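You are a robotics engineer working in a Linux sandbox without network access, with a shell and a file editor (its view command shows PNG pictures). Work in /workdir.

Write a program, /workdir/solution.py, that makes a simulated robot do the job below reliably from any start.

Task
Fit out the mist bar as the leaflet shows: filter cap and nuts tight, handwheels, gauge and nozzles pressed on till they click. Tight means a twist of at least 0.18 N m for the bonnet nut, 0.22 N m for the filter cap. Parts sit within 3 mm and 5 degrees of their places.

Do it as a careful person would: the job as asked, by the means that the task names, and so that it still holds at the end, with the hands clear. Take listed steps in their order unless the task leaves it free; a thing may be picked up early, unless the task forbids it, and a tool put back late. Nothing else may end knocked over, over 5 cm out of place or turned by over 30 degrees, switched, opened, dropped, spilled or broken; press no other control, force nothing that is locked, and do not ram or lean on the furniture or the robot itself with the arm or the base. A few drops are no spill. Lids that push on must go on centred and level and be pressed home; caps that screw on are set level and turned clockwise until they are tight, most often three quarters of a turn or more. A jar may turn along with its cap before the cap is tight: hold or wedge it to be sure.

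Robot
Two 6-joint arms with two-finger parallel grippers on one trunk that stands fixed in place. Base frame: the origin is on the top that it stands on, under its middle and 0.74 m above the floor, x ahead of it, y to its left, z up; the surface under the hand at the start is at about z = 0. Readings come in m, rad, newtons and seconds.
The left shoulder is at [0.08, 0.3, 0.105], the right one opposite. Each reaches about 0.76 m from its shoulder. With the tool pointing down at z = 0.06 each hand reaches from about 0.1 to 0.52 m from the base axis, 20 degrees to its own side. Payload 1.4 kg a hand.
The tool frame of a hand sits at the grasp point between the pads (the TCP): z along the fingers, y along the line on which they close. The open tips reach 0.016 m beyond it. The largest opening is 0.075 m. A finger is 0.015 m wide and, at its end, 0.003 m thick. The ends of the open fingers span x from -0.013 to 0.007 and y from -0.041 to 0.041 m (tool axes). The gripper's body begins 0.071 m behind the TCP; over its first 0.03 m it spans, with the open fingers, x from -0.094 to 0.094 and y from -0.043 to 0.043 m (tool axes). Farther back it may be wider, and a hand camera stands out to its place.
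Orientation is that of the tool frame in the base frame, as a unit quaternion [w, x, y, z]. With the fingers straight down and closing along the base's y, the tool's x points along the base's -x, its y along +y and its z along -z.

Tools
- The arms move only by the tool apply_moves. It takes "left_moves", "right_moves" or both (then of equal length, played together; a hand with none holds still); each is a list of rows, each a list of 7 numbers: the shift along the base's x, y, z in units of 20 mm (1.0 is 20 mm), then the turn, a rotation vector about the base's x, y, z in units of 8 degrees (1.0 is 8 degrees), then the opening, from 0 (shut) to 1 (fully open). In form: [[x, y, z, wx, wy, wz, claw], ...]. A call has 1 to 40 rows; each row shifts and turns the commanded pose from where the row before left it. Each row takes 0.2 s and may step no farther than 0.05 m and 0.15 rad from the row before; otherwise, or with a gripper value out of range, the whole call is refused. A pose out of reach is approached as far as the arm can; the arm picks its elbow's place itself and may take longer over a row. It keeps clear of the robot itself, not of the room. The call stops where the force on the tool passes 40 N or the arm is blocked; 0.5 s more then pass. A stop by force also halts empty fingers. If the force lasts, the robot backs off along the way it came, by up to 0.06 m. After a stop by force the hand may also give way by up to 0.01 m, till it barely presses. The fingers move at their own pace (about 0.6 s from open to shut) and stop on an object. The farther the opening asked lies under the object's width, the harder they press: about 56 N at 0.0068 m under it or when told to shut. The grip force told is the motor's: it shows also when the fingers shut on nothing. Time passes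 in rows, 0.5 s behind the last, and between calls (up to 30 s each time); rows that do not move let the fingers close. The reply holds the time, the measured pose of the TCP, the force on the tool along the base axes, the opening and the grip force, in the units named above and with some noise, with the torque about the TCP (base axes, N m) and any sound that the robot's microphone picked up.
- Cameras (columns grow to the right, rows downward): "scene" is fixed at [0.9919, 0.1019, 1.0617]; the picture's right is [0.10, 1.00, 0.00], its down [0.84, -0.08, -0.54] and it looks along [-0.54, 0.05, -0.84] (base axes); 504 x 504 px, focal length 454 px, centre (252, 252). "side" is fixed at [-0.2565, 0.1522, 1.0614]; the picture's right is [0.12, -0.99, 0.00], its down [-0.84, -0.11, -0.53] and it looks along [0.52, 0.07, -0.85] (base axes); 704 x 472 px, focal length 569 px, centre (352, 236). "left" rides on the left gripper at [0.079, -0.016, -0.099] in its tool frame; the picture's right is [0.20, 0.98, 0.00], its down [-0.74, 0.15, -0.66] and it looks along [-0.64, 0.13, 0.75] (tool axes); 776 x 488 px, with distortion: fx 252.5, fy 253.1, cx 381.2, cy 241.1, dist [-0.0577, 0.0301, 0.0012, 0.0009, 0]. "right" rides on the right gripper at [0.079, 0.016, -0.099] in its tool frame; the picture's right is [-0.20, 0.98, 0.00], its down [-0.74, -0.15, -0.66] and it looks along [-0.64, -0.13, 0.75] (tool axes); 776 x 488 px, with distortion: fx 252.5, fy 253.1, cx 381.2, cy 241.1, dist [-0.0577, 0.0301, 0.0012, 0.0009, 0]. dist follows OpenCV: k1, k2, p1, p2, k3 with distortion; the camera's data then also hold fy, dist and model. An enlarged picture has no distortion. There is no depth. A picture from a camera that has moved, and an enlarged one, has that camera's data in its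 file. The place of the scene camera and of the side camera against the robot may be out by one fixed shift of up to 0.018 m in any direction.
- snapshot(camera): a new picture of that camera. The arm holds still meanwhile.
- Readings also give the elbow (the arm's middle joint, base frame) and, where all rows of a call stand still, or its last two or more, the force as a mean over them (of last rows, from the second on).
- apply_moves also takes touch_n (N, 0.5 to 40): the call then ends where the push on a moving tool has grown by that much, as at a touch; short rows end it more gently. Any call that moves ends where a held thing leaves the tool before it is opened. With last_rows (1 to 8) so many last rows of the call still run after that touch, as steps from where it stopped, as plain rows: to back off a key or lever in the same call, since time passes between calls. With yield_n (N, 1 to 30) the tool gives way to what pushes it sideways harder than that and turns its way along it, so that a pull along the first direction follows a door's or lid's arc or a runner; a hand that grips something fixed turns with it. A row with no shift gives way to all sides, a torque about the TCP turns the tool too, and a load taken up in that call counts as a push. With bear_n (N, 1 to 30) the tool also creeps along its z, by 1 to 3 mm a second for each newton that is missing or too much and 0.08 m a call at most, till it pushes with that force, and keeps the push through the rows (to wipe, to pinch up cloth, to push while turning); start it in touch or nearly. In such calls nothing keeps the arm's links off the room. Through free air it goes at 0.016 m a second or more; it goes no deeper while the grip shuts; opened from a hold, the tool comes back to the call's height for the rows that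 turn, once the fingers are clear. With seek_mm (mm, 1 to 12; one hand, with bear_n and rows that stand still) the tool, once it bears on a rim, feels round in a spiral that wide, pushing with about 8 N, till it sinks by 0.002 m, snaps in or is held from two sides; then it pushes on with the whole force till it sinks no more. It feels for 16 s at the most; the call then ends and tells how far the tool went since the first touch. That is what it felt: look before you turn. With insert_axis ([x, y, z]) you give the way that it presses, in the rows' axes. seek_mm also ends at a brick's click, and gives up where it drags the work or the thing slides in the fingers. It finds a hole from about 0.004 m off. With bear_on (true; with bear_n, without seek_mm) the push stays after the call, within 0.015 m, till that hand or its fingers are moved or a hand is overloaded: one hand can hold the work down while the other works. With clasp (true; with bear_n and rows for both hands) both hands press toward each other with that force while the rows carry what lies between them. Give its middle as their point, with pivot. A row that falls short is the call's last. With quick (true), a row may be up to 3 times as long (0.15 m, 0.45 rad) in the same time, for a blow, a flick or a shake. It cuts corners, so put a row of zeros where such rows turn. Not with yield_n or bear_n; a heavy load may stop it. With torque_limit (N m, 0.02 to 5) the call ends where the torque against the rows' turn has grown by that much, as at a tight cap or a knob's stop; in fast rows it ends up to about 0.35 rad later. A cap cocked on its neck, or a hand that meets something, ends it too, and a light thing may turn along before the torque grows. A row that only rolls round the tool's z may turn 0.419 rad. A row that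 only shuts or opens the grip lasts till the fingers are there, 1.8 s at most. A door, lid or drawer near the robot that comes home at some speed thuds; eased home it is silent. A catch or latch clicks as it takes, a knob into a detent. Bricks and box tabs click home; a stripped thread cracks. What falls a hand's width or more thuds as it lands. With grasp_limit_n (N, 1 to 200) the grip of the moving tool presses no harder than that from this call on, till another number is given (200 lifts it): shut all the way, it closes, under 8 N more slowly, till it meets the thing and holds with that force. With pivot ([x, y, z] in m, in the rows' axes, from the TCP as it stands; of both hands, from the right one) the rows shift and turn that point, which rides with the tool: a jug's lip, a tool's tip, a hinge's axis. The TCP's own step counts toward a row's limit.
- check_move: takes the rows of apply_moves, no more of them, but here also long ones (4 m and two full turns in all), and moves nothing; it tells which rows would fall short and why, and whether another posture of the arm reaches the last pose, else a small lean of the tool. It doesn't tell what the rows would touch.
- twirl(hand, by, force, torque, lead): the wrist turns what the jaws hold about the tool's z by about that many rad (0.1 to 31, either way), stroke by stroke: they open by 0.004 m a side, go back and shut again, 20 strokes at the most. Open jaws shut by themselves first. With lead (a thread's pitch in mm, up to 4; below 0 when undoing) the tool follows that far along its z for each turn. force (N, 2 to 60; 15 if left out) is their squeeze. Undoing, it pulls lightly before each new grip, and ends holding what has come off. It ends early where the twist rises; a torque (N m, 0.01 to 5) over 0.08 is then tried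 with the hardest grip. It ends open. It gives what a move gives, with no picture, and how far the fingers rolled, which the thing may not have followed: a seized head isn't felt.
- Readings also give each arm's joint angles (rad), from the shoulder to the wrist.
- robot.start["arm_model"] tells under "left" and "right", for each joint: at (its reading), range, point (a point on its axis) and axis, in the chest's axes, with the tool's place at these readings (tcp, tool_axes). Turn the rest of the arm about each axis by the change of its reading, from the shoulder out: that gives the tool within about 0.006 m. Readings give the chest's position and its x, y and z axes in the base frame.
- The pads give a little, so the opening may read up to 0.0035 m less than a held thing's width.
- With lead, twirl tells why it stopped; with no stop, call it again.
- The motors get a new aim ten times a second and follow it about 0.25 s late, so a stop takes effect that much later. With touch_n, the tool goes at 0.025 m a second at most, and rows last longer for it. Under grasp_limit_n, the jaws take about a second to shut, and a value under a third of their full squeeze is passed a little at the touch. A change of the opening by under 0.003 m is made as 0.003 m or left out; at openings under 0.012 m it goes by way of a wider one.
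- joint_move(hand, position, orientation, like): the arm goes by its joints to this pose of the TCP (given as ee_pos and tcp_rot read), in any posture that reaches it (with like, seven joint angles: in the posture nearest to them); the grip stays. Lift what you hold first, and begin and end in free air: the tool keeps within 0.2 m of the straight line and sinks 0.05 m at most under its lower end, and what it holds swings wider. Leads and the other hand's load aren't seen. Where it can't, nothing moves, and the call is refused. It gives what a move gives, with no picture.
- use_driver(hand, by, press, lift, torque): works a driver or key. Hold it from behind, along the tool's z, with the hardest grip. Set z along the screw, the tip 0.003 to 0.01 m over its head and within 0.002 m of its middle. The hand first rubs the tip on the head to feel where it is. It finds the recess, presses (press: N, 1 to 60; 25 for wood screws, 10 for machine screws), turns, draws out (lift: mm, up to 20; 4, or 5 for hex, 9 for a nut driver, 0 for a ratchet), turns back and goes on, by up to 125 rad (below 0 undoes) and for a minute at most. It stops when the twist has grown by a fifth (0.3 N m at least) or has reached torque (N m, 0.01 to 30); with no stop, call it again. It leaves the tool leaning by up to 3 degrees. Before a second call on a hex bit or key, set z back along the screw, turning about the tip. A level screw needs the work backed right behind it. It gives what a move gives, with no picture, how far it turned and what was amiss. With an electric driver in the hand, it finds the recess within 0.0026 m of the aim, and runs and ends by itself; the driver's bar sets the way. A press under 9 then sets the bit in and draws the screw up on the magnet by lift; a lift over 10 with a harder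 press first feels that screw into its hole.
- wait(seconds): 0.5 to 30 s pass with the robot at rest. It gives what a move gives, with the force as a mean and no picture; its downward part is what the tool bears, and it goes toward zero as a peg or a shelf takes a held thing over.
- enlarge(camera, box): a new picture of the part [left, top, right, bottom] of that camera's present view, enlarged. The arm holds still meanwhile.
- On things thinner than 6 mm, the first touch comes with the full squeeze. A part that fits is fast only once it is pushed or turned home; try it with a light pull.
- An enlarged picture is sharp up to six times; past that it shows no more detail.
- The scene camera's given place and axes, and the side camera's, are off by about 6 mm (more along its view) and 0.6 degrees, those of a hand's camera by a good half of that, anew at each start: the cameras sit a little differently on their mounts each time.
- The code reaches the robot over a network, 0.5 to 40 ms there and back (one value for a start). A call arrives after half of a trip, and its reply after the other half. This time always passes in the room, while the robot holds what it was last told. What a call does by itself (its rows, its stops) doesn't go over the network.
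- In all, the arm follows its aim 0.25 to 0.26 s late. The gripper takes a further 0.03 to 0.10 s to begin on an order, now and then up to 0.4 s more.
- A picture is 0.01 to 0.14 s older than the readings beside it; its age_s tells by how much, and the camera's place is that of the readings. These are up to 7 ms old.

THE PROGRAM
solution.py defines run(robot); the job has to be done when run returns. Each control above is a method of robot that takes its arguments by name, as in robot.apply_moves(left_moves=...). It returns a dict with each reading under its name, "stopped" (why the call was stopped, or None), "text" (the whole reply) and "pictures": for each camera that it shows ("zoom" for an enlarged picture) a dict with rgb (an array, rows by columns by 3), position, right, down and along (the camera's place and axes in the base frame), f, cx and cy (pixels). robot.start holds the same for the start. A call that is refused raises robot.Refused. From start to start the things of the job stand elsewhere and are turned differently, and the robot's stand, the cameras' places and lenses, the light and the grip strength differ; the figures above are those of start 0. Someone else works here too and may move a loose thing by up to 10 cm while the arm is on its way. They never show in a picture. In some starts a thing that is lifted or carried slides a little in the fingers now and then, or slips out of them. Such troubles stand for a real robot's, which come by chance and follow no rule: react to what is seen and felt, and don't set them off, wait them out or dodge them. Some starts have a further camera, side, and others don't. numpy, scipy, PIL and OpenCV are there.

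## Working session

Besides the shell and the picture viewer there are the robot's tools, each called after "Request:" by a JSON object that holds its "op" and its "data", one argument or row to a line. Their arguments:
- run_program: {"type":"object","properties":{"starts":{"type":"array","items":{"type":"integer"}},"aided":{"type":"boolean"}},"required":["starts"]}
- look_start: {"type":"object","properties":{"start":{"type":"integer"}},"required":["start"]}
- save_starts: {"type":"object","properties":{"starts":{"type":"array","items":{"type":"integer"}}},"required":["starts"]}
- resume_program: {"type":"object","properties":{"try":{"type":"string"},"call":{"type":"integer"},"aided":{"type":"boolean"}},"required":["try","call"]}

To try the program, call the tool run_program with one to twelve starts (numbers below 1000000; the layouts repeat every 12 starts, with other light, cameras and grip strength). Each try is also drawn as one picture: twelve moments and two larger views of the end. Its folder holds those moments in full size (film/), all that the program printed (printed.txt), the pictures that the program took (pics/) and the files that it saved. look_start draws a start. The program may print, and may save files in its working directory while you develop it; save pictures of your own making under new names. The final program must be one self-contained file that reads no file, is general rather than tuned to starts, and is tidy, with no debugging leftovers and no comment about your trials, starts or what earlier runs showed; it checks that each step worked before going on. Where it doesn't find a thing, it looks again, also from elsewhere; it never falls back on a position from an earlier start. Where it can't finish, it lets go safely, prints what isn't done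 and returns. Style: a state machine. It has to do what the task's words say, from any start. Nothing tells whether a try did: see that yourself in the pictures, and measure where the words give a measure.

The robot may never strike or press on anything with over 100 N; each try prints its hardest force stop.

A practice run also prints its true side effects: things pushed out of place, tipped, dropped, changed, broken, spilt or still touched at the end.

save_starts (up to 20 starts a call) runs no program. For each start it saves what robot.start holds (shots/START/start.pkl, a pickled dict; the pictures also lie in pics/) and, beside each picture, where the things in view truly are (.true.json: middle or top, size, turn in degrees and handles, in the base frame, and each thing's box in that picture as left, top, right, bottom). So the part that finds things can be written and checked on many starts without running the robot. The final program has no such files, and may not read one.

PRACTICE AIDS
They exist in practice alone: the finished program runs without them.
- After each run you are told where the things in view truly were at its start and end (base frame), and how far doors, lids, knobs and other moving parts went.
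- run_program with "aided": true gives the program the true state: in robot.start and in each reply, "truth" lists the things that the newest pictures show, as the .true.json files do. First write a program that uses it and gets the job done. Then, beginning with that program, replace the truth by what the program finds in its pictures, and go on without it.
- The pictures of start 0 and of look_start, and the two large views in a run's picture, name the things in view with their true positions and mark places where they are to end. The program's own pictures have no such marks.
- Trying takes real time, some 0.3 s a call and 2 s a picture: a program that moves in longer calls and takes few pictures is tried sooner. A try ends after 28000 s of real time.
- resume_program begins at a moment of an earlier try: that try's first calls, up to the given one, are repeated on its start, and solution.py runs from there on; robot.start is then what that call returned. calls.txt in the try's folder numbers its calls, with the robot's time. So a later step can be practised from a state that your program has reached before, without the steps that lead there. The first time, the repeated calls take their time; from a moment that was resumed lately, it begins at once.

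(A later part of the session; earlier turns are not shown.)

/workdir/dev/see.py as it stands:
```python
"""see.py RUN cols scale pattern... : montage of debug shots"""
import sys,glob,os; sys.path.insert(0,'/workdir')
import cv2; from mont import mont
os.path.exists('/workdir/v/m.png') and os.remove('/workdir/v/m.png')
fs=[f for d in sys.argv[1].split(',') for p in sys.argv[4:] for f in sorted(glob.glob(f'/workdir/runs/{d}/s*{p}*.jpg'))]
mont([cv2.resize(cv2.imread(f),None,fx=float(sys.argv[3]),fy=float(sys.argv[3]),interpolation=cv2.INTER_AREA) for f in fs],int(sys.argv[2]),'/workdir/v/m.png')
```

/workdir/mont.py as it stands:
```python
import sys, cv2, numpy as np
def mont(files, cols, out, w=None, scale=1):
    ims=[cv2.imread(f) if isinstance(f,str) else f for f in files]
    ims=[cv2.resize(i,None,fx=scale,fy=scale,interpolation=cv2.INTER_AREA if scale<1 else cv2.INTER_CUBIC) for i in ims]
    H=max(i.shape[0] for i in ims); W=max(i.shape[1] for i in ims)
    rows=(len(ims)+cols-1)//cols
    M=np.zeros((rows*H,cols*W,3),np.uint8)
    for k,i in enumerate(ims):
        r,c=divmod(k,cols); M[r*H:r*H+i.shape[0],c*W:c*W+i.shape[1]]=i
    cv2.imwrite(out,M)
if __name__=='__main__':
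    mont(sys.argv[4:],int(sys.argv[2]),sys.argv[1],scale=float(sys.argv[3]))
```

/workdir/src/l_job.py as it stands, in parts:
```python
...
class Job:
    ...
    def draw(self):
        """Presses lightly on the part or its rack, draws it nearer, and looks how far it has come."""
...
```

Request:
{"op": "run_program", "data": {
  "starts": [0,2,3,5,7,11],
  "aided": true
}}

```text
start 0: the program ran to its end; ended at 375 s after 194 calls; force stops 0; side effects: none; picture: runs/035_start0/film.png
truly, at the start (base frame, m): valve cartridge middle [0.51, 0.036, 0.029], turned -9.0 degrees; valve cartridge middle [0.272, 0.087, 0.029], turned 44.0 degrees; valve cartridge middle [0.351, -0.147, 0.029], turned -65.0 degrees; valve cartridge middle [0.368, -0.069, 0.029], turned 32.0 degrees; filter screen middle [0.367, 0.513, 0.031], turned -134.0 degrees; sealing ring middle [0.75, 0.312, 0.031], turned -146.0 degrees; bonnet nut middle [0.292, 0.164, 0.008], turned -31.0 degrees; red handwheel middle [0.285, 0.283, 0.008], turned 165.0 degrees; blue mist nozzle middle [0.189, 0.042, 0.009], turned 128.0 degrees; bonnet nut middle [0.221, 0.127, 0.008], turned 142.0 degrees; red handwheel middle [0.522, 0.398, 0.008], turned 20.0 degrees; orange mist nozzle middle [0.415, -0.02, 0.009], turned -139.0 degrees; bonnet nut middle [0.155, -0.032, 0.008], turned -79.0 degrees; red handwheel middle [0.428, 0.277, 0.008], turned 141.0 degrees; orange mist nozzle middle [0.22, -0.012, 0.009], turned -20.0 degrees; bonnet nut middle [0.136, 0.209, 0.008], turned 161.0 degrees
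truly, at the end (base frame, m): valve cartridge middle [0.51, 0.036, 0.029], turned -9.0 degrees; valve cartridge middle [0.272, 0.087, 0.029], turned 44.0 degrees; valve cartridge middle [0.351, -0.147, 0.029], turned -65.0 degrees; valve cartridge middle [0.368, -0.069, 0.029], turned 32.0 degrees; filter screen middle [0.563, 0.279, 0.071], turned 144.0 degrees; sealing ring middle [0.562, 0.28, 0.069], turned -115.0 degrees; bonnet nut middle [0.292, 0.164, 0.008], turned -31.0 degrees; red handwheel middle [0.285, 0.283, 0.008], turned 165.0 degrees; blue mist nozzle middle [0.189, 0.042, 0.009], turned 128.0 degrees; bonnet nut middle [0.221, 0.127, 0.008], turned 142.0 degrees; red handwheel middle [0.522, 0.398, 0.008], turned 20.0 degrees; orange mist nozzle middle [0.415, -0.02, 0.009], turned -139.0 degrees; bonnet nut middle [0.155, -0.032, 0.008], turned -79.0 degrees; red handwheel middle [0.428, 0.277, 0.008], turned 141.0 degrees; orange mist nozzle middle [0.22, -0.012, 0.009], turned -20.0 degrees; bonnet nut middle [0.136, 0.209, 0.008], turned 161.0 degrees
All parts are fitted.

start 2: the program ran to its end; ended at 497 s after 272 calls; force stops 0; side effects: none; picture: runs/035_start2/film.png
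truly, at the start (base frame, m): valve cartridge middle [0.284, 0.063, 0.029], turned -126.0 degrees; valve cartridge middle [0.319, 0.256, 0.029], turned 96.0 degrees; valve cartridge middle [0.162, 0.28, 0.029], turned -30.0 degrees; valve cartridge middle [0.335, -0.136, 0.029], turned 169.0 degrees; filter screen middle [0.408, 0.315, 0.031], turned 56.0 degrees; sealing ring middle [0.799, 0.322, 0.031], turned -110.0 degrees; bonnet nut middle [0.478, 0.099, 0.008], turned 24.0 degrees; red handwheel middle [0.223, 0.31, 0.008], turned -119.0 degrees; blue mist nozzle middle [0.208, 0.2, 0.009], turned -161.0 degrees; bonnet nut middle [0.339, 0.377, 0.008], turned 104.0 degrees; red handwheel middle [0.526, 0.422, 0.008], turned 2.0 degrees; orange mist nozzle middle [0.138, 0.074, 0.009], turned -78.0 degrees; bonnet nut middle [0.133, 0.228, 0.008], turned -44.0 degrees; red handwheel middle [0.441, 0.507, 0.008], turned -172.0 degrees; orange mist nozzle middle [0.236, 0.094, 0.009], turned 88.0 degrees; bonnet nut middle [0.316, -0.247, 0.008], turned 138.0 degrees
truly, at the end (base frame, m): valve cartridge middle [0.284, 0.063, 0.029], turned -126.0 degrees; valve cartridge middle [0.319, 0.256, 0.029], turned 96.0 degrees; valve cartridge middle [0.162, 0.28, 0.029], turned -30.0 degrees; valve cartridge middle [0.335, -0.136, 0.029], turned 169.0 degrees; filter screen middle [0.562, 0.35, 0.071], turned -13.0 degrees; sealing ring middle [0.783, 0.326, 0.031], turned -106.0 degrees; bonnet nut middle [0.478, 0.099, 0.008], turned 24.0 degrees; red handwheel middle [0.223, 0.31, 0.008], turned -119.0 degrees; blue mist nozzle middle [0.208, 0.2, 0.009], turned -161.0 degrees; bonnet nut middle [0.339, 0.377, 0.008], turned 104.0 degrees; red handwheel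 middle [0.526, 0.422, 0.008], turned 2.0 degrees; orange mist nozzle middle [0.138, 0.074, 0.009], turned -78.0 degrees; bonnet nut middle [0.133, 0.228, 0.008], turned -44.0 degrees; red handwheel middle [0.441, 0.507, 0.008], turned -172.0 degrees; orange mist nozzle middle [0.236, 0.094, 0.009], turned 88.0 degrees; bonnet nut middle [0.316, -0.247, 0.008], turned 138.0 degrees
Not done: sealing ring

start 3: the program ran to its end; ended at 512 s after 241 calls; force stops 0; side effects: none; picture: runs/035_start3/film.png
truly, at the start (base frame, m): valve cartridge middle [0.494, -0.529, 0.029], turned 173.0 degrees; valve cartridge middle [0.34, -0.651, 0.029], turned 0.0 degrees; valve cartridge middle [0.314, -0.561, 0.029], turned -149.0 degrees; valve cartridge middle [0.25, -0.559, 0.029], turned -121.0 degrees; filter screen middle [0.571, -0.01, 0.031], turned 50.0 degrees; sealing ring middle [0.433, -0.03, 0.031], turned -88.0 degrees; bonnet nut middle [0.348, -0.049, 0.008], turned -43.0 degrees; red handwheel middle [0.11, -0.456, 0.008], turned 112.0 degrees; blue mist nozzle middle [0.278, -0.413, 0.014], turned -180.0 degrees; bonnet nut middle [0.122, -0.169, 0.008], turned -6.0 degrees; red handwheel middle [0.148, -0.039, 0.008], turned -177.0 degrees; orange mist nozzle middle [0.467, -0.401, 0.009], turned 25.0 degrees; bonnet nut middle [0.274, -0.634, 0.008], turned 93.0 degrees; red handwheel middle [0.242, -0.271, 0.008], turned 74.0 degrees; orange mist nozzle middle [0.133, -0.583, 0.009], turned -20.0 degrees; bonnet nut middle [0.566, -0.681, 0.008], turned -5.0 degrees
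truly, at the end (base frame, m): valve cartridge middle [0.494, -0.529, 0.029], turned 173.0 degrees; valve cartridge middle [0.34, -0.651, 0.029], turned 0.0 degrees; valve cartridge middle [0.314, -0.561, 0.029], turned -149.0 degrees; valve cartridge middle [0.25, -0.559, 0.029], turned -121.0 degrees; filter screen middle [0.571, -0.01, 0.031], turned 50.0 degrees; sealing ring middle [0.433, -0.03, 0.031], turned -88.0 degrees; bonnet nut middle [0.348, -0.049, 0.008], turned -43.0 degrees; red handwheel middle [0.11, -0.456, 0.008], turned 112.0 degrees; blue mist nozzle middle [0.416, -0.5, 0.075], turned 79.0 degrees; bonnet nut middle [0.122, -0.169, 0.008], turned -6.0 degrees; red handwheel middle [0.148, -0.039, 0.008], turned -177.0 degrees; orange mist nozzle middle [0.467, -0.401, 0.009], turned 25.0 degrees; bonnet nut middle [0.274, -0.634, 0.008], turned 93.0 degrees; red handwheel middle [0.242, -0.271, 0.008], turned 74.0 degrees; orange mist nozzle middle [0.133, -0.583, 0.009], turned -20.0 degrees; bonnet nut middle [0.543, -0.658, 0.008], turned -4.0 degrees
Not done: blue nozzle

start 5: the program ran to its end; ended at 965 s after 496 calls; force stops 0; side effects: none; picture: runs/035_start5/film.png
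truly, at the start (base frame, m): valve cartridge middle [0.827, -0.26, 0.029], turned -66.0 degrees; valve cartridge middle [0.784, -0.233, 0.029], turned -40.0 degrees; valve cartridge middle [0.622, -0.259, 0.029], turned 180.0 degrees; valve cartridge middle [0.58, -0.438, 0.029], turned -50.0 degrees; filter screen middle [0.364, 0.257, 0.031], turned 72.0 degrees; sealing ring middle [0.175, 0.059, 0.031], turned -45.0 degrees; bonnet nut middle [0.31, -0.515, 0.008], turned 113.0 degrees; red handwheel middle [0.204, -0.199, 0.008], turned 28.0 degrees; blue mist nozzle middle [0.397, -0.565, 0.009], turned -48.0 degrees; bonnet nut middle [0.364, -0.368, 0.008], turned 94.0 degrees; red handwheel middle [0.341, -0.277, 0.008], turned -55.0 degrees; orange mist nozzle middle [0.75, -0.285, 0.009], turned -4.0 degrees; bonnet nut middle [0.405, -0.311, 0.008], turned 47.0 degrees; red handwheel middle [0.261, -0.239, 0.008], turned -106.0 degrees; orange mist nozzle middle [0.652, -0.519, 0.009], turned 55.0 degrees; bonnet nut middle [0.42, -0.471, 0.008], turned 13.0 degrees
truly, at the end (base frame, m): valve cartridge middle [0.865, -0.251, 0.012], turned -75.0 degrees; valve cartridge middle [0.823, -0.234, 0.012], turned -81.0 degrees; valve cartridge middle [0.481, -0.269, 0.07], turned -140.0 degrees; valve cartridge middle [0.53, -0.318, 0.07], turned -149.0 degrees; filter screen middle [0.364, 0.257, 0.031], turned 72.0 degrees; sealing ring middle [0.175, 0.059, 0.031], turned -45.0 degrees; bonnet nut middle [0.31, -0.515, 0.008], turned 113.0 degrees; red handwheel middle [0.204, -0.199, 0.008], turned 28.0 degrees; blue mist nozzle middle [0.397, -0.565, 0.009], turned -48.0 degrees; bonnet nut middle [0.364, -0.368, 0.008], turned 94.0 degrees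; red handwheel middle [0.341, -0.277, 0.008], turned -55.0 degrees; orange mist nozzle middle [0.75, -0.285, 0.009], turned -4.0 degrees; bonnet nut middle [0.405, -0.311, 0.008], turned 47.0 degrees; red handwheel middle [0.261, -0.239, 0.008], turned -106.0 degrees; orange mist nozzle middle [0.601, -0.49, 0.009], turned -28.0 degrees; bonnet nut middle [0.42, -0.471, 0.008], turned 13.0 degrees
Not done: cartridge, cartridge, orange nozzle, orange nozzle

start 7: the program ran to its end; ended at 736 s after 421 calls; force stops 0; side effects: none; picture: runs/035_start7/film.png
truly, at the start (base frame, m): valve cartridge middle [0.101, -0.128, 0.029], turned -15.0 degrees; valve cartridge middle [0.154, 0.329, 0.029], turned 69.0 degrees; valve cartridge middle [0.193, -0.214, 0.029], turned -123.0 degrees; valve cartridge middle [0.071, 0.05, 0.029], turned 124.0 degrees; filter screen middle [0.618, 0.424, 0.031], turned -125.0 degrees; sealing ring middle [0.759, 0.355, 0.031], turned -121.0 degrees; bonnet nut middle [0.29, 0.309, 0.008], turned -180.0 degrees; red handwheel middle [0.377, 0.292, 0.008], turned -45.0 degrees; blue mist nozzle middle [0.262, 0.088, 0.009], turned -128.0 degrees; bonnet nut middle [0.367, 0.387, 0.008], turned 121.0 degrees; red handwheel middle [0.485, 0.459, 0.008], turned -150.0 degrees; orange mist nozzle middle [0.386, -0.136, 0.009], turned 38.0 degrees; bonnet nut middle [0.163, 0.17, 0.008], turned 61.0 degrees; red handwheel middle [0.418, 0.344, 0.008], turned -175.0 degrees; orange mist nozzle middle [0.327, -0.131, 0.009], turned -177.0 degrees; bonnet nut middle [0.165, 0.253, 0.008], turned 30.0 degrees
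truly, at the end (base frame, m): valve cartridge middle [0.101, -0.128, 0.029], turned -15.0 degrees; valve cartridge middle [0.154, 0.329, 0.029], turned 69.0 degrees; valve cartridge middle [0.193, -0.214, 0.029], turned -123.0 degrees; valve cartridge middle [0.071, 0.05, 0.029], turned 124.0 degrees; filter screen middle [0.562, 0.35, 0.071], turned -42.0 degrees; sealing ring middle [0.759, 0.355, 0.031], turned -121.0 degrees; bonnet nut middle [0.29, 0.309, 0.008], turned -180.0 degrees; red handwheel middle [0.377, 0.292, 0.008], turned -45.0 degrees; blue mist nozzle middle [0.262, 0.088, 0.009], turned -128.0 degrees; bonnet nut middle [0.367, 0.387, 0.008], turned 121.0 degrees; red handwheel middle [0.485, 0.459, 0.008], turned -150.0 degrees; orange mist nozzle middle [0.386, -0.136, 0.009], turned 38.0 degrees; bonnet nut middle [0.163, 0.17, 0.008], turned 61.0 degrees; red handwheel middle [0.418, 0.344, 0.008], turned -175.0 degrees; orange mist nozzle middle [0.327, -0.131, 0.009], turned -177.0 degrees; bonnet nut middle [0.165, 0.253, 0.008], turned 30.0 degrees
Not done: sealing ring, filter cap

start 11: the program ran to its end; ended at 962 s after 468 calls; force stops 0; side effects: none; picture: runs/035_start11/film.png
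truly, at the start (base frame, m): valve cartridge middle [0.347, -0.313, 0.029], turned 34.0 degrees; valve cartridge middle [0.522, -0.421, 0.029], turned 149.0 degrees; valve cartridge middle [0.802, -0.44, 0.029], turned -35.0 degrees; valve cartridge middle [0.682, -0.376, 0.029], turned 36.0 degrees; filter screen middle [0.234, 0.168, 0.031], turned -73.0 degrees; sealing ring middle [0.186, 0.042, 0.031], turned -46.0 degrees; bonnet nut middle [0.294, -0.46, 0.008], turned 163.0 degrees; red handwheel middle [0.182, -0.299, 0.008], turned -64.0 degrees; blue mist nozzle middle [0.543, -0.333, 0.009], turned -66.0 degrees; bonnet nut middle [0.314, -0.543, 0.008], turned 20.0 degrees; red handwheel middle [0.207, -0.211, 0.008], turned 20.0 degrees; orange mist nozzle middle [0.66, -0.264, 0.009], turned -159.0 degrees; bonnet nut middle [0.297, -0.354, 0.008], turned -164.0 degrees; red handwheel middle [-0.068, -0.072, 0.008], turned -148.0 degrees; orange mist nozzle middle [0.442, -0.403, 0.009], turned -78.0 degrees; bonnet nut middle [0.463, -0.161, 0.008], turned 66.0 degrees
truly, at the end (base frame, m): valve cartridge middle [0.459, -0.318, 0.07], turned -116.0 degrees; valve cartridge middle [0.41, -0.268, 0.07], turned 41.0 degrees; valve cartridge middle [0.803, -0.403, 0.012], turned 86.0 degrees; valve cartridge middle [0.703, -0.245, 0.012], turned 25.0 degrees; filter screen middle [0.234, 0.168, 0.031], turned -73.0 degrees; sealing ring middle [0.186, 0.042, 0.031], turned -46.0 degrees; bonnet nut middle [0.294, -0.46, 0.008], turned 163.0 degrees; red handwheel middle [0.182, -0.299, 0.008], turned -64.0 degrees; blue mist nozzle middle [0.543, -0.333, 0.009], turned -66.0 degrees; bonnet nut middle [0.314, -0.543, 0.008], turned 20.0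 degrees; red handwheel middle [0.207, -0.211, 0.008], turned 20.0 degrees; orange mist nozzle middle [0.653, -0.211, 0.009], turned -69.0 degrees; bonnet nut middle [0.297, -0.354, 0.008], turned -164.0 degrees; red handwheel middle [-0.068, -0.072, 0.008], turned -148.0 degrees; orange mist nozzle middle [0.442, -0.403, 0.009], turned -78.0 degrees; bonnet nut middle [0.463, -0.161, 0.008], turned 66.0 degrees
Not done: cartridge, cartridge
```

```bash
cd /workdir; cat > dev/lg.sh <<'E'
#!/bin/bash
# lg.sh RUN START from to [extra grep -v pattern]
awk -v a=$3 -v b=$4 '$1>=a && $1<=b' /workdir/runs/$1_start$2/log.txt | grep -v "^[0-9]* t[0-9]* > \|held 1 0.[6789]\| F [0-9]\| seat 0.[6-9]\|sight  $\| fitted \| bar 0.[789]\| twist ${5:+\\|$5}" | sed 's/ t[0-9]* / /' | cut -c1-140
E
chmod +x dev/lg.sh; grep "far \[" runs/035_start*/log.txt | cut -c10-; dev/lg.sh 035 2 110 999 | head -60
```

```text
start0/log.txt:75 t180 far ['ring rack', 'sealing ring', 'gauge', 'filter screen']
start0/log.txt:133 t284 ring over [-0.6 2.1 24.2 32.4 59.7] far [0.4 0.9 0. ] TRUE [-1.  1.] z[87. 98.] yaw -116.0 tilt 4
start11/log.txt:69 t163 far ['cartridge']
start2/log.txt:55 t134 far ['ring rack', 'sealing ring', 'filter screen']
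start3/log.txt:76 t182 far ['blue nozzle']
start5/log.txt:65 t150 far ['orange nozzle', 'cartridge']
start7/log.txt:56 t134 far ['ring rack', 'sealing ring', 'filter screen', 'filter cap']
111 drawn [-3.5 2.2 3.7] [32.9 4. -1. ]
113 drawn [-16.7 3.4 1.2] [8.7 0.9 -4.9]
115 drawn [-27.5 5.3 1.1] [4.4 0.4 -4.8]
119 again sealing ring 0 0 -0.227 [0. 0. 0.]
119 again sealing ring 0.012 0.591 0.998 [10.9 -4.8 -2.1]
119 came [-10.5 0.8 -2.1] of [-21.5 5.6 -0. ]
119 no move for sealing ring [array([779.5066, 329.8651,  26.0509])]
119 DRAW sealing ring [779.5 329.9 26.1] True [-24. -1. 0.] slope 37 [0. 0. 7.4]
122 again sealing ring 0 0.73 0.985 [4.2 -1.1 1.7]
126 on it [-0.4 -0.4 5.9]
128 drawn [-1.1 -0.5 4.5] [6.6 0.6 -5.1]
130 drawn [-11.7 0.9 2. ] [-3.5 -0.6 -5.1]
132 drawn [-27.3 1.2 -5.4] [7.1 0.7 -4.8]
136 again sealing ring 0 0 -0.41 [0. 0. 0.]
136 again sealing ring 0.012 0 0.714 [13.5 -2.3 0. ]
136 again sealing ring None 0.797 0.971 [17.8 0.9 -2.6]
136 came [-10.4 2.2 -2.7] of [-27.3 1.2 -0. ]
136 no move for sealing ring [array([773.3034, 330.9322,  25.0416])]
136 DRAW sealing ring [773.3 330.9 25. ] True [-17.3 -0.7 0. ] slope 34 [8. 0.3 14.1]
139 again sealing ring 0 0.709 0.986 [0.4 2.3 1. ]
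142 on it [5.7 -0.5 6. ]
144 drawn [5.3 -0.7 4.9] [-8.2 -1.1 -7. ]
146 drawn [-2.3 -1.6 3.5] [10.9 1.5 -3.8]
148 drawn [-13.8 -2.3 -1.3] [10.5 1.1 -4.9]
152 again sealing ring 0 0 -0.541 [0. 0. 0.]
152 again sealing ring 0.012 0.732 0.948 [17.8 -0.4 1.5]
152 came [-3.9 -2.9 1.5] of [-21.8 -2.7 -0. ]
152 no move for sealing ring [array([769.7408, 330.2908,  27.543 ])]
152 DRAW sealing ring [769.7 330.3 27.5] True [-13.3 -0.6 0. ] slope 37 [8. 0.3 14.4]
155 again sealing ring 0 0.506 0.632 [3.9 -0.4 -0.2]
155 again sealing ring 0.012 0.711 0.991 [6.6 -0.6 -0.2]
158 on it [5.7 0. 5.4]
160 drawn [5.3 0.1 5.1] [21.7 2.5 -2.9]
162 drawn [0.1 2.3 2.6] [15.1 1.2 -2.6]
164 drawn [-5.1 3.9 2.2] [26.7 3.3 -1.7]
168 again sealing ring 0 0.449 0.179 [1.5 -3.7 3.6]
168 again sealing ring 0.012 0.631 0.986 [8.9 -1.8 -1.1]
168 came [-4.2 1.8 -1.1] of [-13.1 3.5 -0. ]
168 no move for sealing ring [array([772.1287, 331.3803,  26.2266])]
168 DRAW sealing ring [772.1 331.4 26.2] False [-69.9 -3.1 0. ] slope 10 [20. 0.9 -3.9]
171 no move for sealing ring [array([772.1287, 331.3803,  26.2266])]
171 DRAW sealing ring [772.1 331.4 26.2] True [-9.2 -0.4 0. ] slope 34 [8. 0.4 14.4]
174 again sealing ring 0 0.783 1 [1. 4.5 0.2]
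178 on it [5. 0.8 5.3]
180 drawn [5.7 1.2 4.8] [-0.6 -0.3 -5.5]
182 drawn [1.6 1. 3.3] [11.8 1.7 -3.9]
184 drawn [-1.7 1.2 3.4] [6.4 0.9 -4.6]
188 again sealing ring 0 0 -0.279 [0. 0. 0.]
188 again sealing ring 0.012 0.662 0.996 [9.7 -4.2 -1.7]
188 came [0. -3.4 -1.7] of [-9.7 0.8 -0. ]
188 no move for sealing ring [array([773.1695, 332.4355,  24.7381])]
188 DRAW sealing ring [773.2 332.4 24.7] True [-9.1 -0.4 0. ] slope 34 [8. 0.4 14.2]
191 again sealing ring 0 0.776 0.98 [0.6 0.5 2.3]
194 on it [5.4 -0.2 4.1]
196 drawn [5.9 -0.5 4.1] [-6.6 -1.1 -6.5]
198 drawn [3. -0.5 2.8] [-12.5 -1.7 -6.2]
200 drawn [-0. -0.2 3. ] [10.4 1.3 -4. ]
204 again sealing ring 0 0.713 0.977 [7. -0.5 -1.7]
204 came [-1. -1. -1.7] of [-8. -0.6 -0. ]
204 no move for sealing ring [array([772.8168, 331.9787,  25.3919])]
```

```bash
cd /workdir; grep -h "MOVE\|DRAW\|MISS\|NOT TH\|LOST\|GIVE\|gap \| down \|seen \[\|cut short\|FITTED\|REFUS" runs/035_start5/log.txt | sed 's/ t[0-9]* / /' | cut -c1-130 | awk '!/DRAW.*False/ || c++<2' | head -50; python dev/see.py 035_start2 3 0.5 's01[01234][0-9]_draw*' 
```

```text
65 MOVE cartridge [579.5 -443.4 29. ] right tilt -30 h 44 skew 0 cost 0.852 seat [210. 0. 40.5]
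70 seen [0.4 -1.3 0.8] blur 0.991 arm off [-0.3 0.7 -1.8 -3.1 4.8 4. ]
71 down [-1.2 0.7 -4.1 5.4 10.1 1.7]
72 gap 10.9 width 11.8 force 54.1 [0. -0. 0.1 -0.3 -0.2 -0. ]
132 MOVE cartridge [506.2 -506.3 29.8] right tilt 22.5 h 44 skew 0 cost 0.386 seat [210. 0. 40.5]
134 seen [-1.4 -1. -2.5] blur 1.12 arm off [4.1 0.4 5.6 10.9 -21.1 0.3]
135 down [-1.2 -0.8 0.6 -7.2 0.9 -2.4]
136 gap 10.9 width 11.8 force 54.1 [0. -0. 0.1 -0.2 -0.3 0. ]
162 FITTED cartridge
162 MOVE cartridge [623.9 -264.7 29. ] right tilt 30 h 44 skew 0 cost 1.05 seat [140. 0. 40.5]
164 seen [-1.3 -2.5 -0.6] blur 1.16 arm off [2. 3.6 -0.8 -5.1 2.4 1.3]
166 seen [-1.3 -0. -1.2] blur 1.17 arm off [-1.4 -2. -3.7 0.3 13.4 -3.1]
167 down [0.3 -0. -1.8 -0.6 5.1 -1. ]
168 gap 10.9 width 11.8 force 53.7 [-0.6 -0. -0.9 -0.2 2.6 0. ]
203 FITTED cartridge
203 DRAW cartridge [783.3 -243.8 28.5] True [-59.8 -4.6 0. ] slope 28 [2. 0.2 33. ]
218 NOT THERE
224 DRAW cartridge [825.7 -266.6 28.5] True [-59.9 -2.6 0. ] slope 19 [2. 0.1 33. ]
241 NOT THERE
247 DRAW cartridge [823.4 -243. 10.7] False [-69.8 -5.2 0. ] slope 10 [19.9 1.5 4.1]
247 DRAW cartridge [826.2 -266.1 28.7] True [-59.9 -2.6 0. ] slope 19 [2. 0.1 33. ]
250 NOT THERE
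255 DRAW cartridge [823.3 -240.8 10.3] False [-69.8 -5.4 0. ] slope 10 [19.9 1.5 4.3]
306 GIVE UP ['cartridge']
356 GIVE UP ['cartridge']
356 MOVE orange nozzle [650.2 -525.6 10. ] right tilt -45 h 65.3 skew -48 cost 12.3 table [525.4 -489.6 0. ]
361 seen [-0.7 0.2 -2. ] blur 1.5 arm off [1.9 -7.6 1.1 -13.8 -7.2 -9.7]
361 DRAW orange nozzle [649.6 -525.4 8. ] True [-65.4 25. 0. ] slope 28 [18.7 -7.1 5.6]
427 MOVE orange nozzle [750.6 -292.1 8.5] right tilt -37.5 h 61.6 skew -12 cost 16.4 table [507. -507.3 0. ]
431 seen [-2.2 -1.7 -0.7] blur 1.64 arm off [6.2 -0.1 6.1 0.8 -16.9 -0.2]
435 GIVE UP ['orange nozzle']
492 GIVE UP ['orange nozzle']Traceback (most recent call last):
  File "/workdir/dev/see.py", line 6, in <module>
    mont([cv2.resize(cv2.imread(f),None,fx=float(sys.argv[3]),fy=float(sys.argv[3]),interpolation=cv2.INTER_AREA) for f in fs],int(sys.argv[2]),'/workdir/v/m.png')
    ~~~~^^^^^^^^^^^^^^^^^^^^^^^^^^^^^^^^^^^^^^^^^^^^^^^^^^^^^^^^^^^^^^^^^^^^^^^^^^^^^^^^^^^^^^^^^^^^^^^^^^^^^^^^^^^^^^^^^^^^^^^^^^^^^^^^^^^^^^^^^^^^^^^^^^^^^^^^^^^
  File "/workdir/mont.py", line 5, in mont
    H=max(i.shape[0] for i in ims); W=max(i.shape[1] for i in ims)
ValueError: max() iterable argument is empty
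```

```bash
cd /workdir; cat dev/see.py; dev/lg.sh 035 5 72 135 again | head -24; dev/lg.sh 035 5 203 246 | head -30; ls runs/035_start5 | grep draw.jpg | tr '\n' ' '; ls runs/035_start2 | grep draw.jpg | tr '\n' ' '
```

```text
"""see.py RUN cols scale pattern... : montage of debug shots"""
import sys,glob,os; sys.path.insert(0,'/workdir')
import cv2; from mont import mont
os.path.exists('/workdir/v/m.png') and os.remove('/workdir/v/m.png')
fs=[f for d in sys.argv[1].split(',') for p in sys.argv[4:] for f in sorted(glob.glob(f'/workdir/runs/{d}/s*{p}*.jpg'))]
mont([cv2.resize(cv2.imread(f),None,fx=float(sys.argv[3]),fy=float(sys.argv[3]),interpolation=cv2.INTER_AREA) for f in fs],int(sys.argv[2]),'/workdir/v/m.png')
72 gap 10.9 width 11.8 force 54.1 [0. -0. 0.1 -0.3 -0.2 -0. ]
74 slid: cost 0.000933
78 sight [-4.5 2.2 28.3 16.6 4.1] TRUE [-8.  4.] z[ 68. 126.] yaw -170.0 tilt 1
80 seat 1 14 [-0.9 0.5 0.6]
80 sight [-1.1 1. 26.1 7.2 -12.6] TRUE [-5.  2.] z[ 66. 125.] yaw -170.0 tilt 1
82 seat 1 14 [-0.8 0.6 0.3]
82 sight [-1. 0.8 29.8 6.3 -6.7] TRUE [-5.  2.] z[ 69. 128.] yaw -170.0 tilt 2
88 nudged [-0.1 0.9 31.3 -1.6 -3.7]
89 dipped [-0.6 0.3 24.4 7.1 10.5] depth 0.845
90 dipped [-0.6 0.3 24.1 7.3 11.1] depth 1.08
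91 sight [-0.5 0.3 24.1 6.6 10.4] TRUE [-4.  2.] z[ 63. 123.] yaw -170.0 tilt 3
93 seat 1 13 [-1.1 0.7 0.2]
93 sight [-0.4 0.8 30. 0.8 -0.9] TRUE [-4.  2.] z[ 70. 129.] yaw -170.0 tilt 2
98 nudged [0. 0.8 30.9 -5.1 2.5]
99 dipped [-0.5 0.7 24.7 2.3 14.7] depth 0.523
100 dipped [-0.9 1.1 24.4 2.6 15.2] depth 0.811
101 sight [-0.9 1. 24.4 3.2 15.4] TRUE [-4.  3.] z[ 63. 123.] yaw -170.0 tilt 3
103 seat 1 13 [-1.5 0.9 0.1]
103 sight [-0.7 1.5 30. -3. 3.2] TRUE [-4.  3.] z[ 69. 128.] yaw -170.0 tilt 2
109 nudged [0.1 2.4 30.3 -7.1 -0.2]
110 dipped [-0.3 1.8 24.5 0.4 12.2] depth 0.669
111 dipped [-0.3 1.7 24.2 0.8 13. ] depth 0.952
112 sight [-0.4 1.6 24.3 1.6 13.5] TRUE [-4.  4.] z[ 63. 123.] yaw -170.0 tilt 3
114 seat 1 12 [-1.1 0.9 0. ]
203 INSPECT cartridge felt True seen True [-0.3 -0.5 0.3] [-0.1 0.2] TRUE [-4.  2.] z[41. 99.] yaw -140.0 tilt 0
203 FITTED cartridge
203 no move for cartridge [array([ 783.3185, -243.7902,   28.5324]), array([ 826.4581, -266.4513,   28.7942])]
203 DRAW cartridge [783.3 -243.8 28.5] True [-59.8 -4.6 0. ] slope 28 [2. 0.2 33. ]
206 again cartridge 0 0 0.172 [0. 0. 0.]
206 again cartridge 0.012 0.842 0.645 [1. 5.1 -0.1]
208 on it [2.2 0.6 29.8]
210 drawn [2.2 0.6 29.8] [0.8 -0. -0.9]
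212 drawn [-31.7 -2.4 16.8] [-4.5 -0. -0.6]
214 drawn [-65.3 -5. 3.7] [-6.3 -0.2 -0.1]
218 again cartridge 0 0 -0.976 [0. 0. 0.]
218 again cartridge 0.012 0 -0.784 [0.1 -21. 0. ]
218 again cartridge None 0 -0.81 [5.4 -22.5 2.4]
218 again cartridge 0 0 -0.995 [0. 0. 0.]
218 again cartridge 0.012 0 -0.653 [22.4 18.1 0. ]
218 again cartridge None 0 -0.749 [28.5 10. 2.4]
218 again cartridge 0 0 -0.511 [0. 0. 0.]
218 again cartridge 0.012 0 0.0712 [19.5 4.5 0. ]
218 again cartridge None 0 0.26 [20.7 -5.6 2.4]
218 NOT THERE
224 no move for cartridge [array([ 825.7485, -266.5701,   28.5472]), array([ 822.8399, -241.0708,   10.9319])]
224 DRAW cartridge [825.7 -266.6 28.5] True [-59.9 -2.6 0. ] slope 19 [2. 0.1 33. ]
227 again cartridge 0 0.814 0.615 [0.5 0.3 0.1]
230 on it [1.7 -1. 30.6]
232 drawn [1.9 -1. 31.6] [-4. 0. -1.3]
235 drawn [-31.2 -2.4 15.3] [-2.4 -0.4 0.6]
237 drawn [-61.4 -1.8 14.4] [-5. -0.6 -2. ]
241 again cartridge 0 0 -0.953 [0. 0. 0.]
241 again cartridge 0.012 0 -0.469 [-21. -15. 0.]
241 again cartridge None 0 -0.353 [-19.5 -20.6 2.3]
s0209_draw.jpg s0211_draw.jpg s0213_draw.jpg s0215_draw.jpg s0231_draw.jpg s0233_draw.jpg s0236_draw.jpg s0238_draw.jpg s0367_draw.jpg s0369_draw.jpg s0371_draw.jpg s0373_draw.jpg s0092_draw.jpg s0094_draw.jpg s0096_draw.jpg s0098_draw.jpg s0110_draw.jpg s0112_draw.jpg s0114_draw.jpg s0116_draw.jpg s0127_draw.jpg s0129_draw.jpg s0131_draw.jpg s0133_draw.jpg s0143_draw.jpg s0145_draw.jpg s0147_draw.jpg s0149_draw.jpg s0159_draw.jpg s0161_draw.jpg s0163_draw.jpg s0165_draw.jpg s0179_draw.jpg s0181_draw.jpg s0183_draw.jpg s0185_draw.jpg s0195_draw.jpg s0197_draw.jpg s0199_draw.jpg s0201_draw.jpg s0211_draw.jpg s0213_draw.jpg s0215_draw.jpg s0217_draw.jpg 
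```

```bash
cd /workdir; python - <<'E'
import cv2,sys
from mont import mont
fs=[f'runs/035_start5/s{n:04d}_draw.jpg' for n in (209,211,213,215)]+[f'runs/035_start2/s{n:04d}_draw.jpg' for n in (127,129,131,133)]+[sorted(__import__('glob').glob('runs/035_start5/s00[89]*seat.jpg'))[1]]
mont([cv2.resize(cv2.imread(f),None,fx=.5,fy=.5,interpolation=cv2.INTER_AREA) for f in fs],3,'v/m.png')
E
```

```text
(no output)
```

View /workdir/v/m.png

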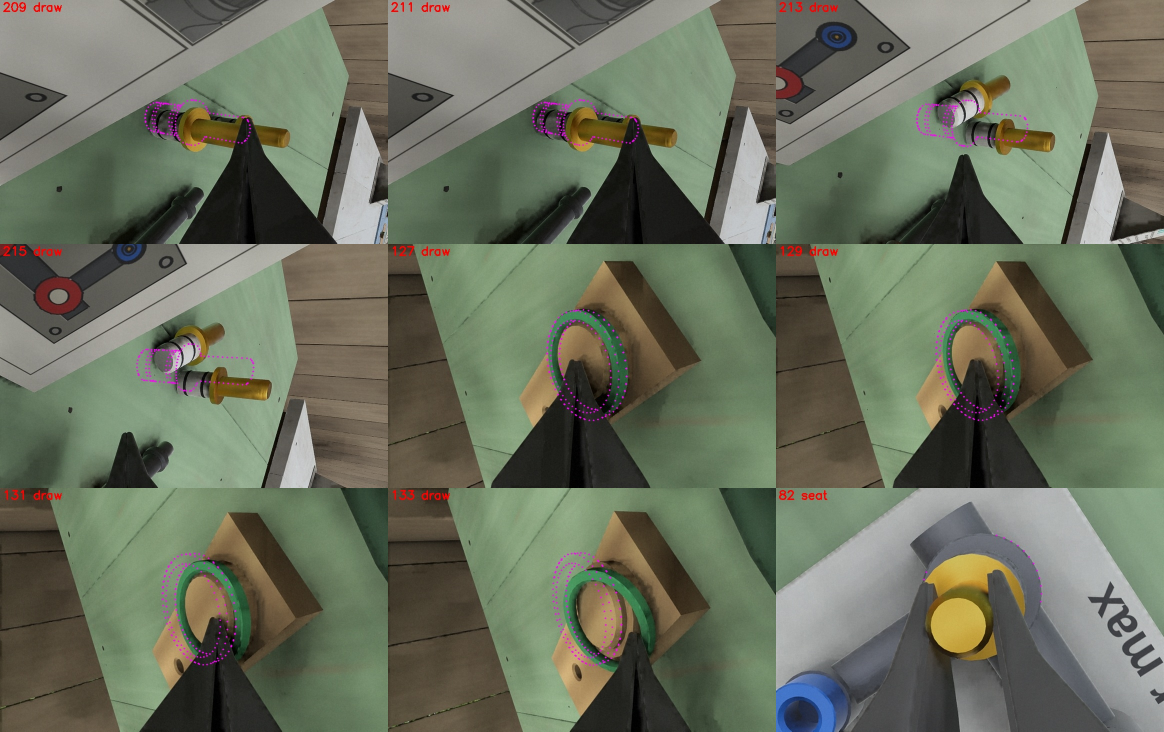

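```bash
cd /workdir; f(){ echo "== $1"; grep -h "MOVE\|DRAW\|MISS\|NOT TH\|LOST\|GIVE\|cut short\|FITTED\|REFUS\|ASIDE\|LOOSEN\|came\|known\|ring tip" runs/035_start$1/log.txt | sed 's/ t[0-9]* / /' | cut -c1-120 | awk '!/DRAW.*False/ || c++<1' | head -$2; }; f 11 16; f 3 12; f 7 14; f 0 9
```

```text
== 11
69 known 8 []
69 MOVE cartridge [338.6 -319.2 29.1] right tilt -7.5 h 44 skew 0 cost 0.0428 seat [210. 0. 40.5]
109 FITTED cartridge
109 MOVE cartridge [511.9 -430.8 28.9] right tilt -7.5 h 44 skew 0 cost 0.0535 seat [140. 0. 40.5]
140 FITTED cartridge
140 MOVE cartridge [672.4 -389.8 29. ] right tilt 45 h 44 skew 0 cost 4 seat [70. 0. 40.5]
146 MISSED
149 NOT THERE
153 DRAW cartridge [788.2 -455. 28.6] True [-58.7 12.5 0. ] slope 25 [2. -0.4 33. ]
170 came [-2.2 -0.6 -1.7] of [-61.2 11.9 -0. ]
170 DRAW cartridge [788.1 -458.6 26.7] True [-58.6 12.8 0. ] slope 25 [2. -0.4 33. ]
188 came [-3.5 -2.8 -2. ] of [-61.2 15.8 -0. ]
188 DRAW cartridge [788.1 -458.4 26.8] True [-58.6 12.8 0. ] slope 25 [2. -0.4 33. ]
205 came [-3.9 -2.6 -3.1] of [-60.3 13.9 -0. ]
205 DRAW cartridge [787.7 -457.6 26.5] True [-58.6 12.7 0. ] slope 25 [2. -0.4 33. ]
225 came [-3.3 -3. -2. ] of [-62.5 11.1 -0. ]
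== 3
76 known 11 []
76 MOVE blue nozzle [265.8 -416.4 10.9] right tilt -45 h 65.3 skew 0 cost 2.3 seat [210. 66. 35.3]
80 MOVE blue nozzle [268.5 -417.5 10.2] right tilt -52.5 h 65.3 skew 0 cost 3.22 seat [210. 66. 35.3]
118 FITTED blue nozzle
118 DRAW blue nozzle [562.4 -788.3 9.2] True [-50.2 48.8 0. ] slope 37 [14.3 -13.9 5.1]
135 came [-10.5 -21.7 -0.1] of [-46.9 55.4 -0. ]
135 DRAW blue nozzle [557.7 -802.1 8.1] True [-49.3 49.7 0. ] slope 37 [14.1 -14.2 5.7]
152 NOT THERE
157 DRAW blue nozzle [564.3 -801. 10.3] True [-49.7 49.3 0. ] slope 34 [14.2 -14.1 4.5]
160 NOT THERE
166 DRAW blue nozzle [555.7 -837.5 9.2] True [-47.5 51.5 0. ] slope 37 [-2.7 2.9 5.1]
184 came [-1. -14.6 -1.2] of [-49.1 52. -0. ]
== 7
56 known 4 []
56 MOVE filter screen [615.9 428.4 31. ] left tilt 37.5 h 62 skew 0 cost 2.74 seat [-135.  0. 40.2]
60 NOT THERE
65 MOVE filter screen [612.2 426.5 29. ] left tilt 37.5 h 62 skew 0 cost 2.75 seat [-135.  0. 40.2]
118 SET ASIDE
125 MOVE filter screen [361.5 501.4 30.4] left tilt 30 h 62 skew 0 cost 2.44 seat [-135.  0. 40.2]
166 SET ASIDE
173 MOVE filter screen [396. 573.5 30.2] left tilt 30 h 62 skew 0 cost 2.44 seat [-135.  0. 40.2]
227 FITTED filter screen
227 MOVE sealing ring [742.9 362.4 30.5] left tilt 60 h 3 skew 0 cost 13.1 seat [-135.  0. 66.2]
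229 DRAW sealing ring [751.6 361.1 29.7] True [-23.9 -2.1 0. ] slope 40 [8. 0.7 7.3]
246 came [0. -0.2 0.2] of [-21.7 -1.3 -0. ]
246 DRAW sealing ring [754.7 362.7 28.1] True [-23.9 -2.2 0. ] slope 40 [8. 0.7 7.1]
262 came [-0.1 -0.8 -0.8] of [-17.9 -3.1 -0. ]
== 0
75 known 11 []
75 MOVE filter screen [370.4 515. 31. ] left tilt 30 h 62 skew 0 cost 2.44 seat [-135.  0. 40.2]
106 FITTED filter screen
106 MOVE sealing ring [748.2 312.3 30.9] left tilt 57 h 3 skew 0 cost 6.97 seat [-135.  0. 66.2]
117 ring tip [1.1 -1.5 0.3]
144 FITTED sealing ring
144 MOVE gauge [752.4 453.4 23.4] left tilt 60 h 36.1 skew 0 cost 8.03 seat [-67. 0. 40.5]
192 FITTED gauge
```

```bash
cd /workdir; dev/lg.sh 035 11 140 150; echo; dev/lg.sh 035 7 56 126 | cut -c1-110 | grep -v "nudged" | head -42; python - <<'E'
import cv2,sys,glob
from mont import mont
fs=sorted(glob.glob('runs/035_start11/s014[0-9]*pick.jpg'))[:2]+sorted(glob.glob('runs/035_start7/s006*pick.jpg'))[:1]+sorted(glob.glob('runs/035_start7/s00[789]*seat.jpg'))[:2]+sorted(glob.glob('runs/035_start3/s012*draw.jpg'))[:4]
print([f[-20:] for f in fs])
mont([cv2.resize(cv2.imread(f),None,fx=.5,fy=.5,interpolation=cv2.INTER_AREA) for f in fs],3,'v/m.png')
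E
```

```text
140 INSPECT cartridge felt True seen True [-0.3 -0.1 -0.1] [0.5 -0.3] TRUE [-1. 11.] z[41. 99.] yaw 41.0 tilt 1
140 FITTED cartridge
140 MOVE cartridge [672.4 -389.8 29. ] right tilt 45 h 44 skew 0 cost 4 seat [70. 0. 40.5]
143 again cartridge 0 0.778 0.839 [-0.2 0.8 -0.6]
143 seen [-0.1 1.1 -0.6] blur 1.35 arm off [3.3 -0.1 -3.5 9.5 2.4 -2.9]
144 down [1.9 -0.2 5.3 0.6 -11.6 -3.1]
145 down [2. -0.2 -7.4 2. 7.1 -3.1]
146 gap 0 width 11.8 force 45.5 [1.5 -0.4 1.8 -2. -7.5 -1.2]
146 MISSED
149 again cartridge 0 0 -1 [0. 0. 0.]
149 again cartridge 0.012 0 -0.751 [-21.7 -19.5 0. ]
149 again cartridge None 0 -0.788 [-22.6 -28.7 2.4]
149 NOT THERE

56 known 4 []
56 far ['ring rack', 'sealing ring', 'filter screen', 'filter cap']
56 MOVE filter screen [615.9 428.4 31. ] left tilt 37.5 h 62 skew 0 cost 2.74 seat [-135.  0. 40.2]
60 again filter screen 0 0 0.343 [0. 0. 0.]
60 again filter screen 0.012 0 0.427 [8.3 11.3 0. ]
60 again filter screen None 0 0.67 [13.4 16.8 2.5]
60 NOT THERE
65 MOVE filter screen [612.2 426.5 29. ] left tilt 37.5 h 62 skew 0 cost 2.75 seat [-135.  0. 40.2]
67 again filter screen 0 0.788 0.97 [1.6 0.7 -1.7]
67 seen [1.3 1.2 -1.7] blur 1.22 arm off [-2.4 -1.4 -0.1 -0.9 10.2 2.2]
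68 down [-0.2 -0.1 -2.2 -3.2 -0.2 1.1]
69 gap 30 width 30.6 force 21.3 [-0.4 -0.1 -0.4 -0.4 1.4 0. ]
74 sight [3.7 0.4 52.7 -9.2 1.6] TRUE [5. 6.] z[ 94. 156.] yaw -65.0 tilt 1
76 sight [0.9 -0.7 47. 3.2 9.9] TRUE [2. 4.] z[ 87. 150.] yaw -66.0 tilt 0
78 sight [1.1 -1.1 46.9 4.3 11.1] TRUE [2. 4.] z[ 87. 150.] yaw -66.0 tilt 0
80 sight [1.3 -1.2 47. 2.1 12.7] TRUE [2. 4.] z[ 87. 150.] yaw -66.0 tilt 1
82 sight [1.3 -1.2 47.5 3.4 12. ] TRUE [2. 4.] z[ 88. 150.] yaw -66.0 tilt 1
89 dipped [1. -1.1 43.6 0.4 17. ] depth 1.91
90 dipped [0.9 -1.1 43.5 0.7 16.9] depth 2.04
91 sight [0.1 -0.5 43.7 0.4 13.3] TRUE [1. 5.] z[ 84. 147.] yaw -66.0 tilt 1
93 sight [0.1 -0.5 44. 2.7 13.8] TRUE [1. 5.] z[ 84. 147.] yaw -66.0 tilt 1
95 sight [1.1 -1.4 47.9 1.3 13.8] TRUE [2. 4.] z[ 88. 150.] yaw -66.0 tilt 1
98 dipped [-0.3 -0. 43.7 -0.1 15.2] depth 1.84
99 dipped [-0.3 -0. 43.6 -0.2 15.2] depth 1.88
100 sight [-0.5 0.1 43.3 -0.4 13.4] TRUE [0. 6.] z[ 84. 146.] yaw -66.0 tilt 1
102 sight [0.1 -0.2 54.4 16.5 0. ] TRUE [1. 5.] z[ 95. 157.] yaw -66.0 tilt 1
106 dipped [0.4 1.2 44.5 0.7 9.1] depth 1.01
107 dipped [-0. 0.6 43.4 0.9 12.8] depth 2.09
108 sight [-0.6 0.2 42.7 -1.1 15.4] TRUE [0. 6.] z[ 83. 146.] yaw -66.0 tilt 1
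110 sight [0.3 -0.2 52.6 10.4 0.3] TRUE [2. 4.] z[ 93. 155.] yaw -66.0 tilt 0
114 dipped [0.9 -0.7 44.5 -2.6 13.1] depth 1.01
115 dipped [0.8 -0.6 44.2 -2.8 13.2] depth 1.3
116 sight [0.2 -0.5 43.7 -1.6 13.7] TRUE [2. 4.] z[ 84. 147.] yaw -65.0 tilt 1
118 SET ASIDE
125 again filter screen 0 0.905 0.975 [0.6 0.5 -0.6]
125 MOVE filter screen [361.5 501.4 30.4] left tilt 30 h 62 skew 0 cost 2.44 seat [-135.  0. 40.2]
['art11/s0143_pick.jpg', 'tart7/s0060_pick.jpg', 'tart7/s0074_seat.jpg', 'tart7/s0076_seat.jpg', 'tart3/s0125_draw.jpg', 'tart3/s0127_draw.jpg']
```

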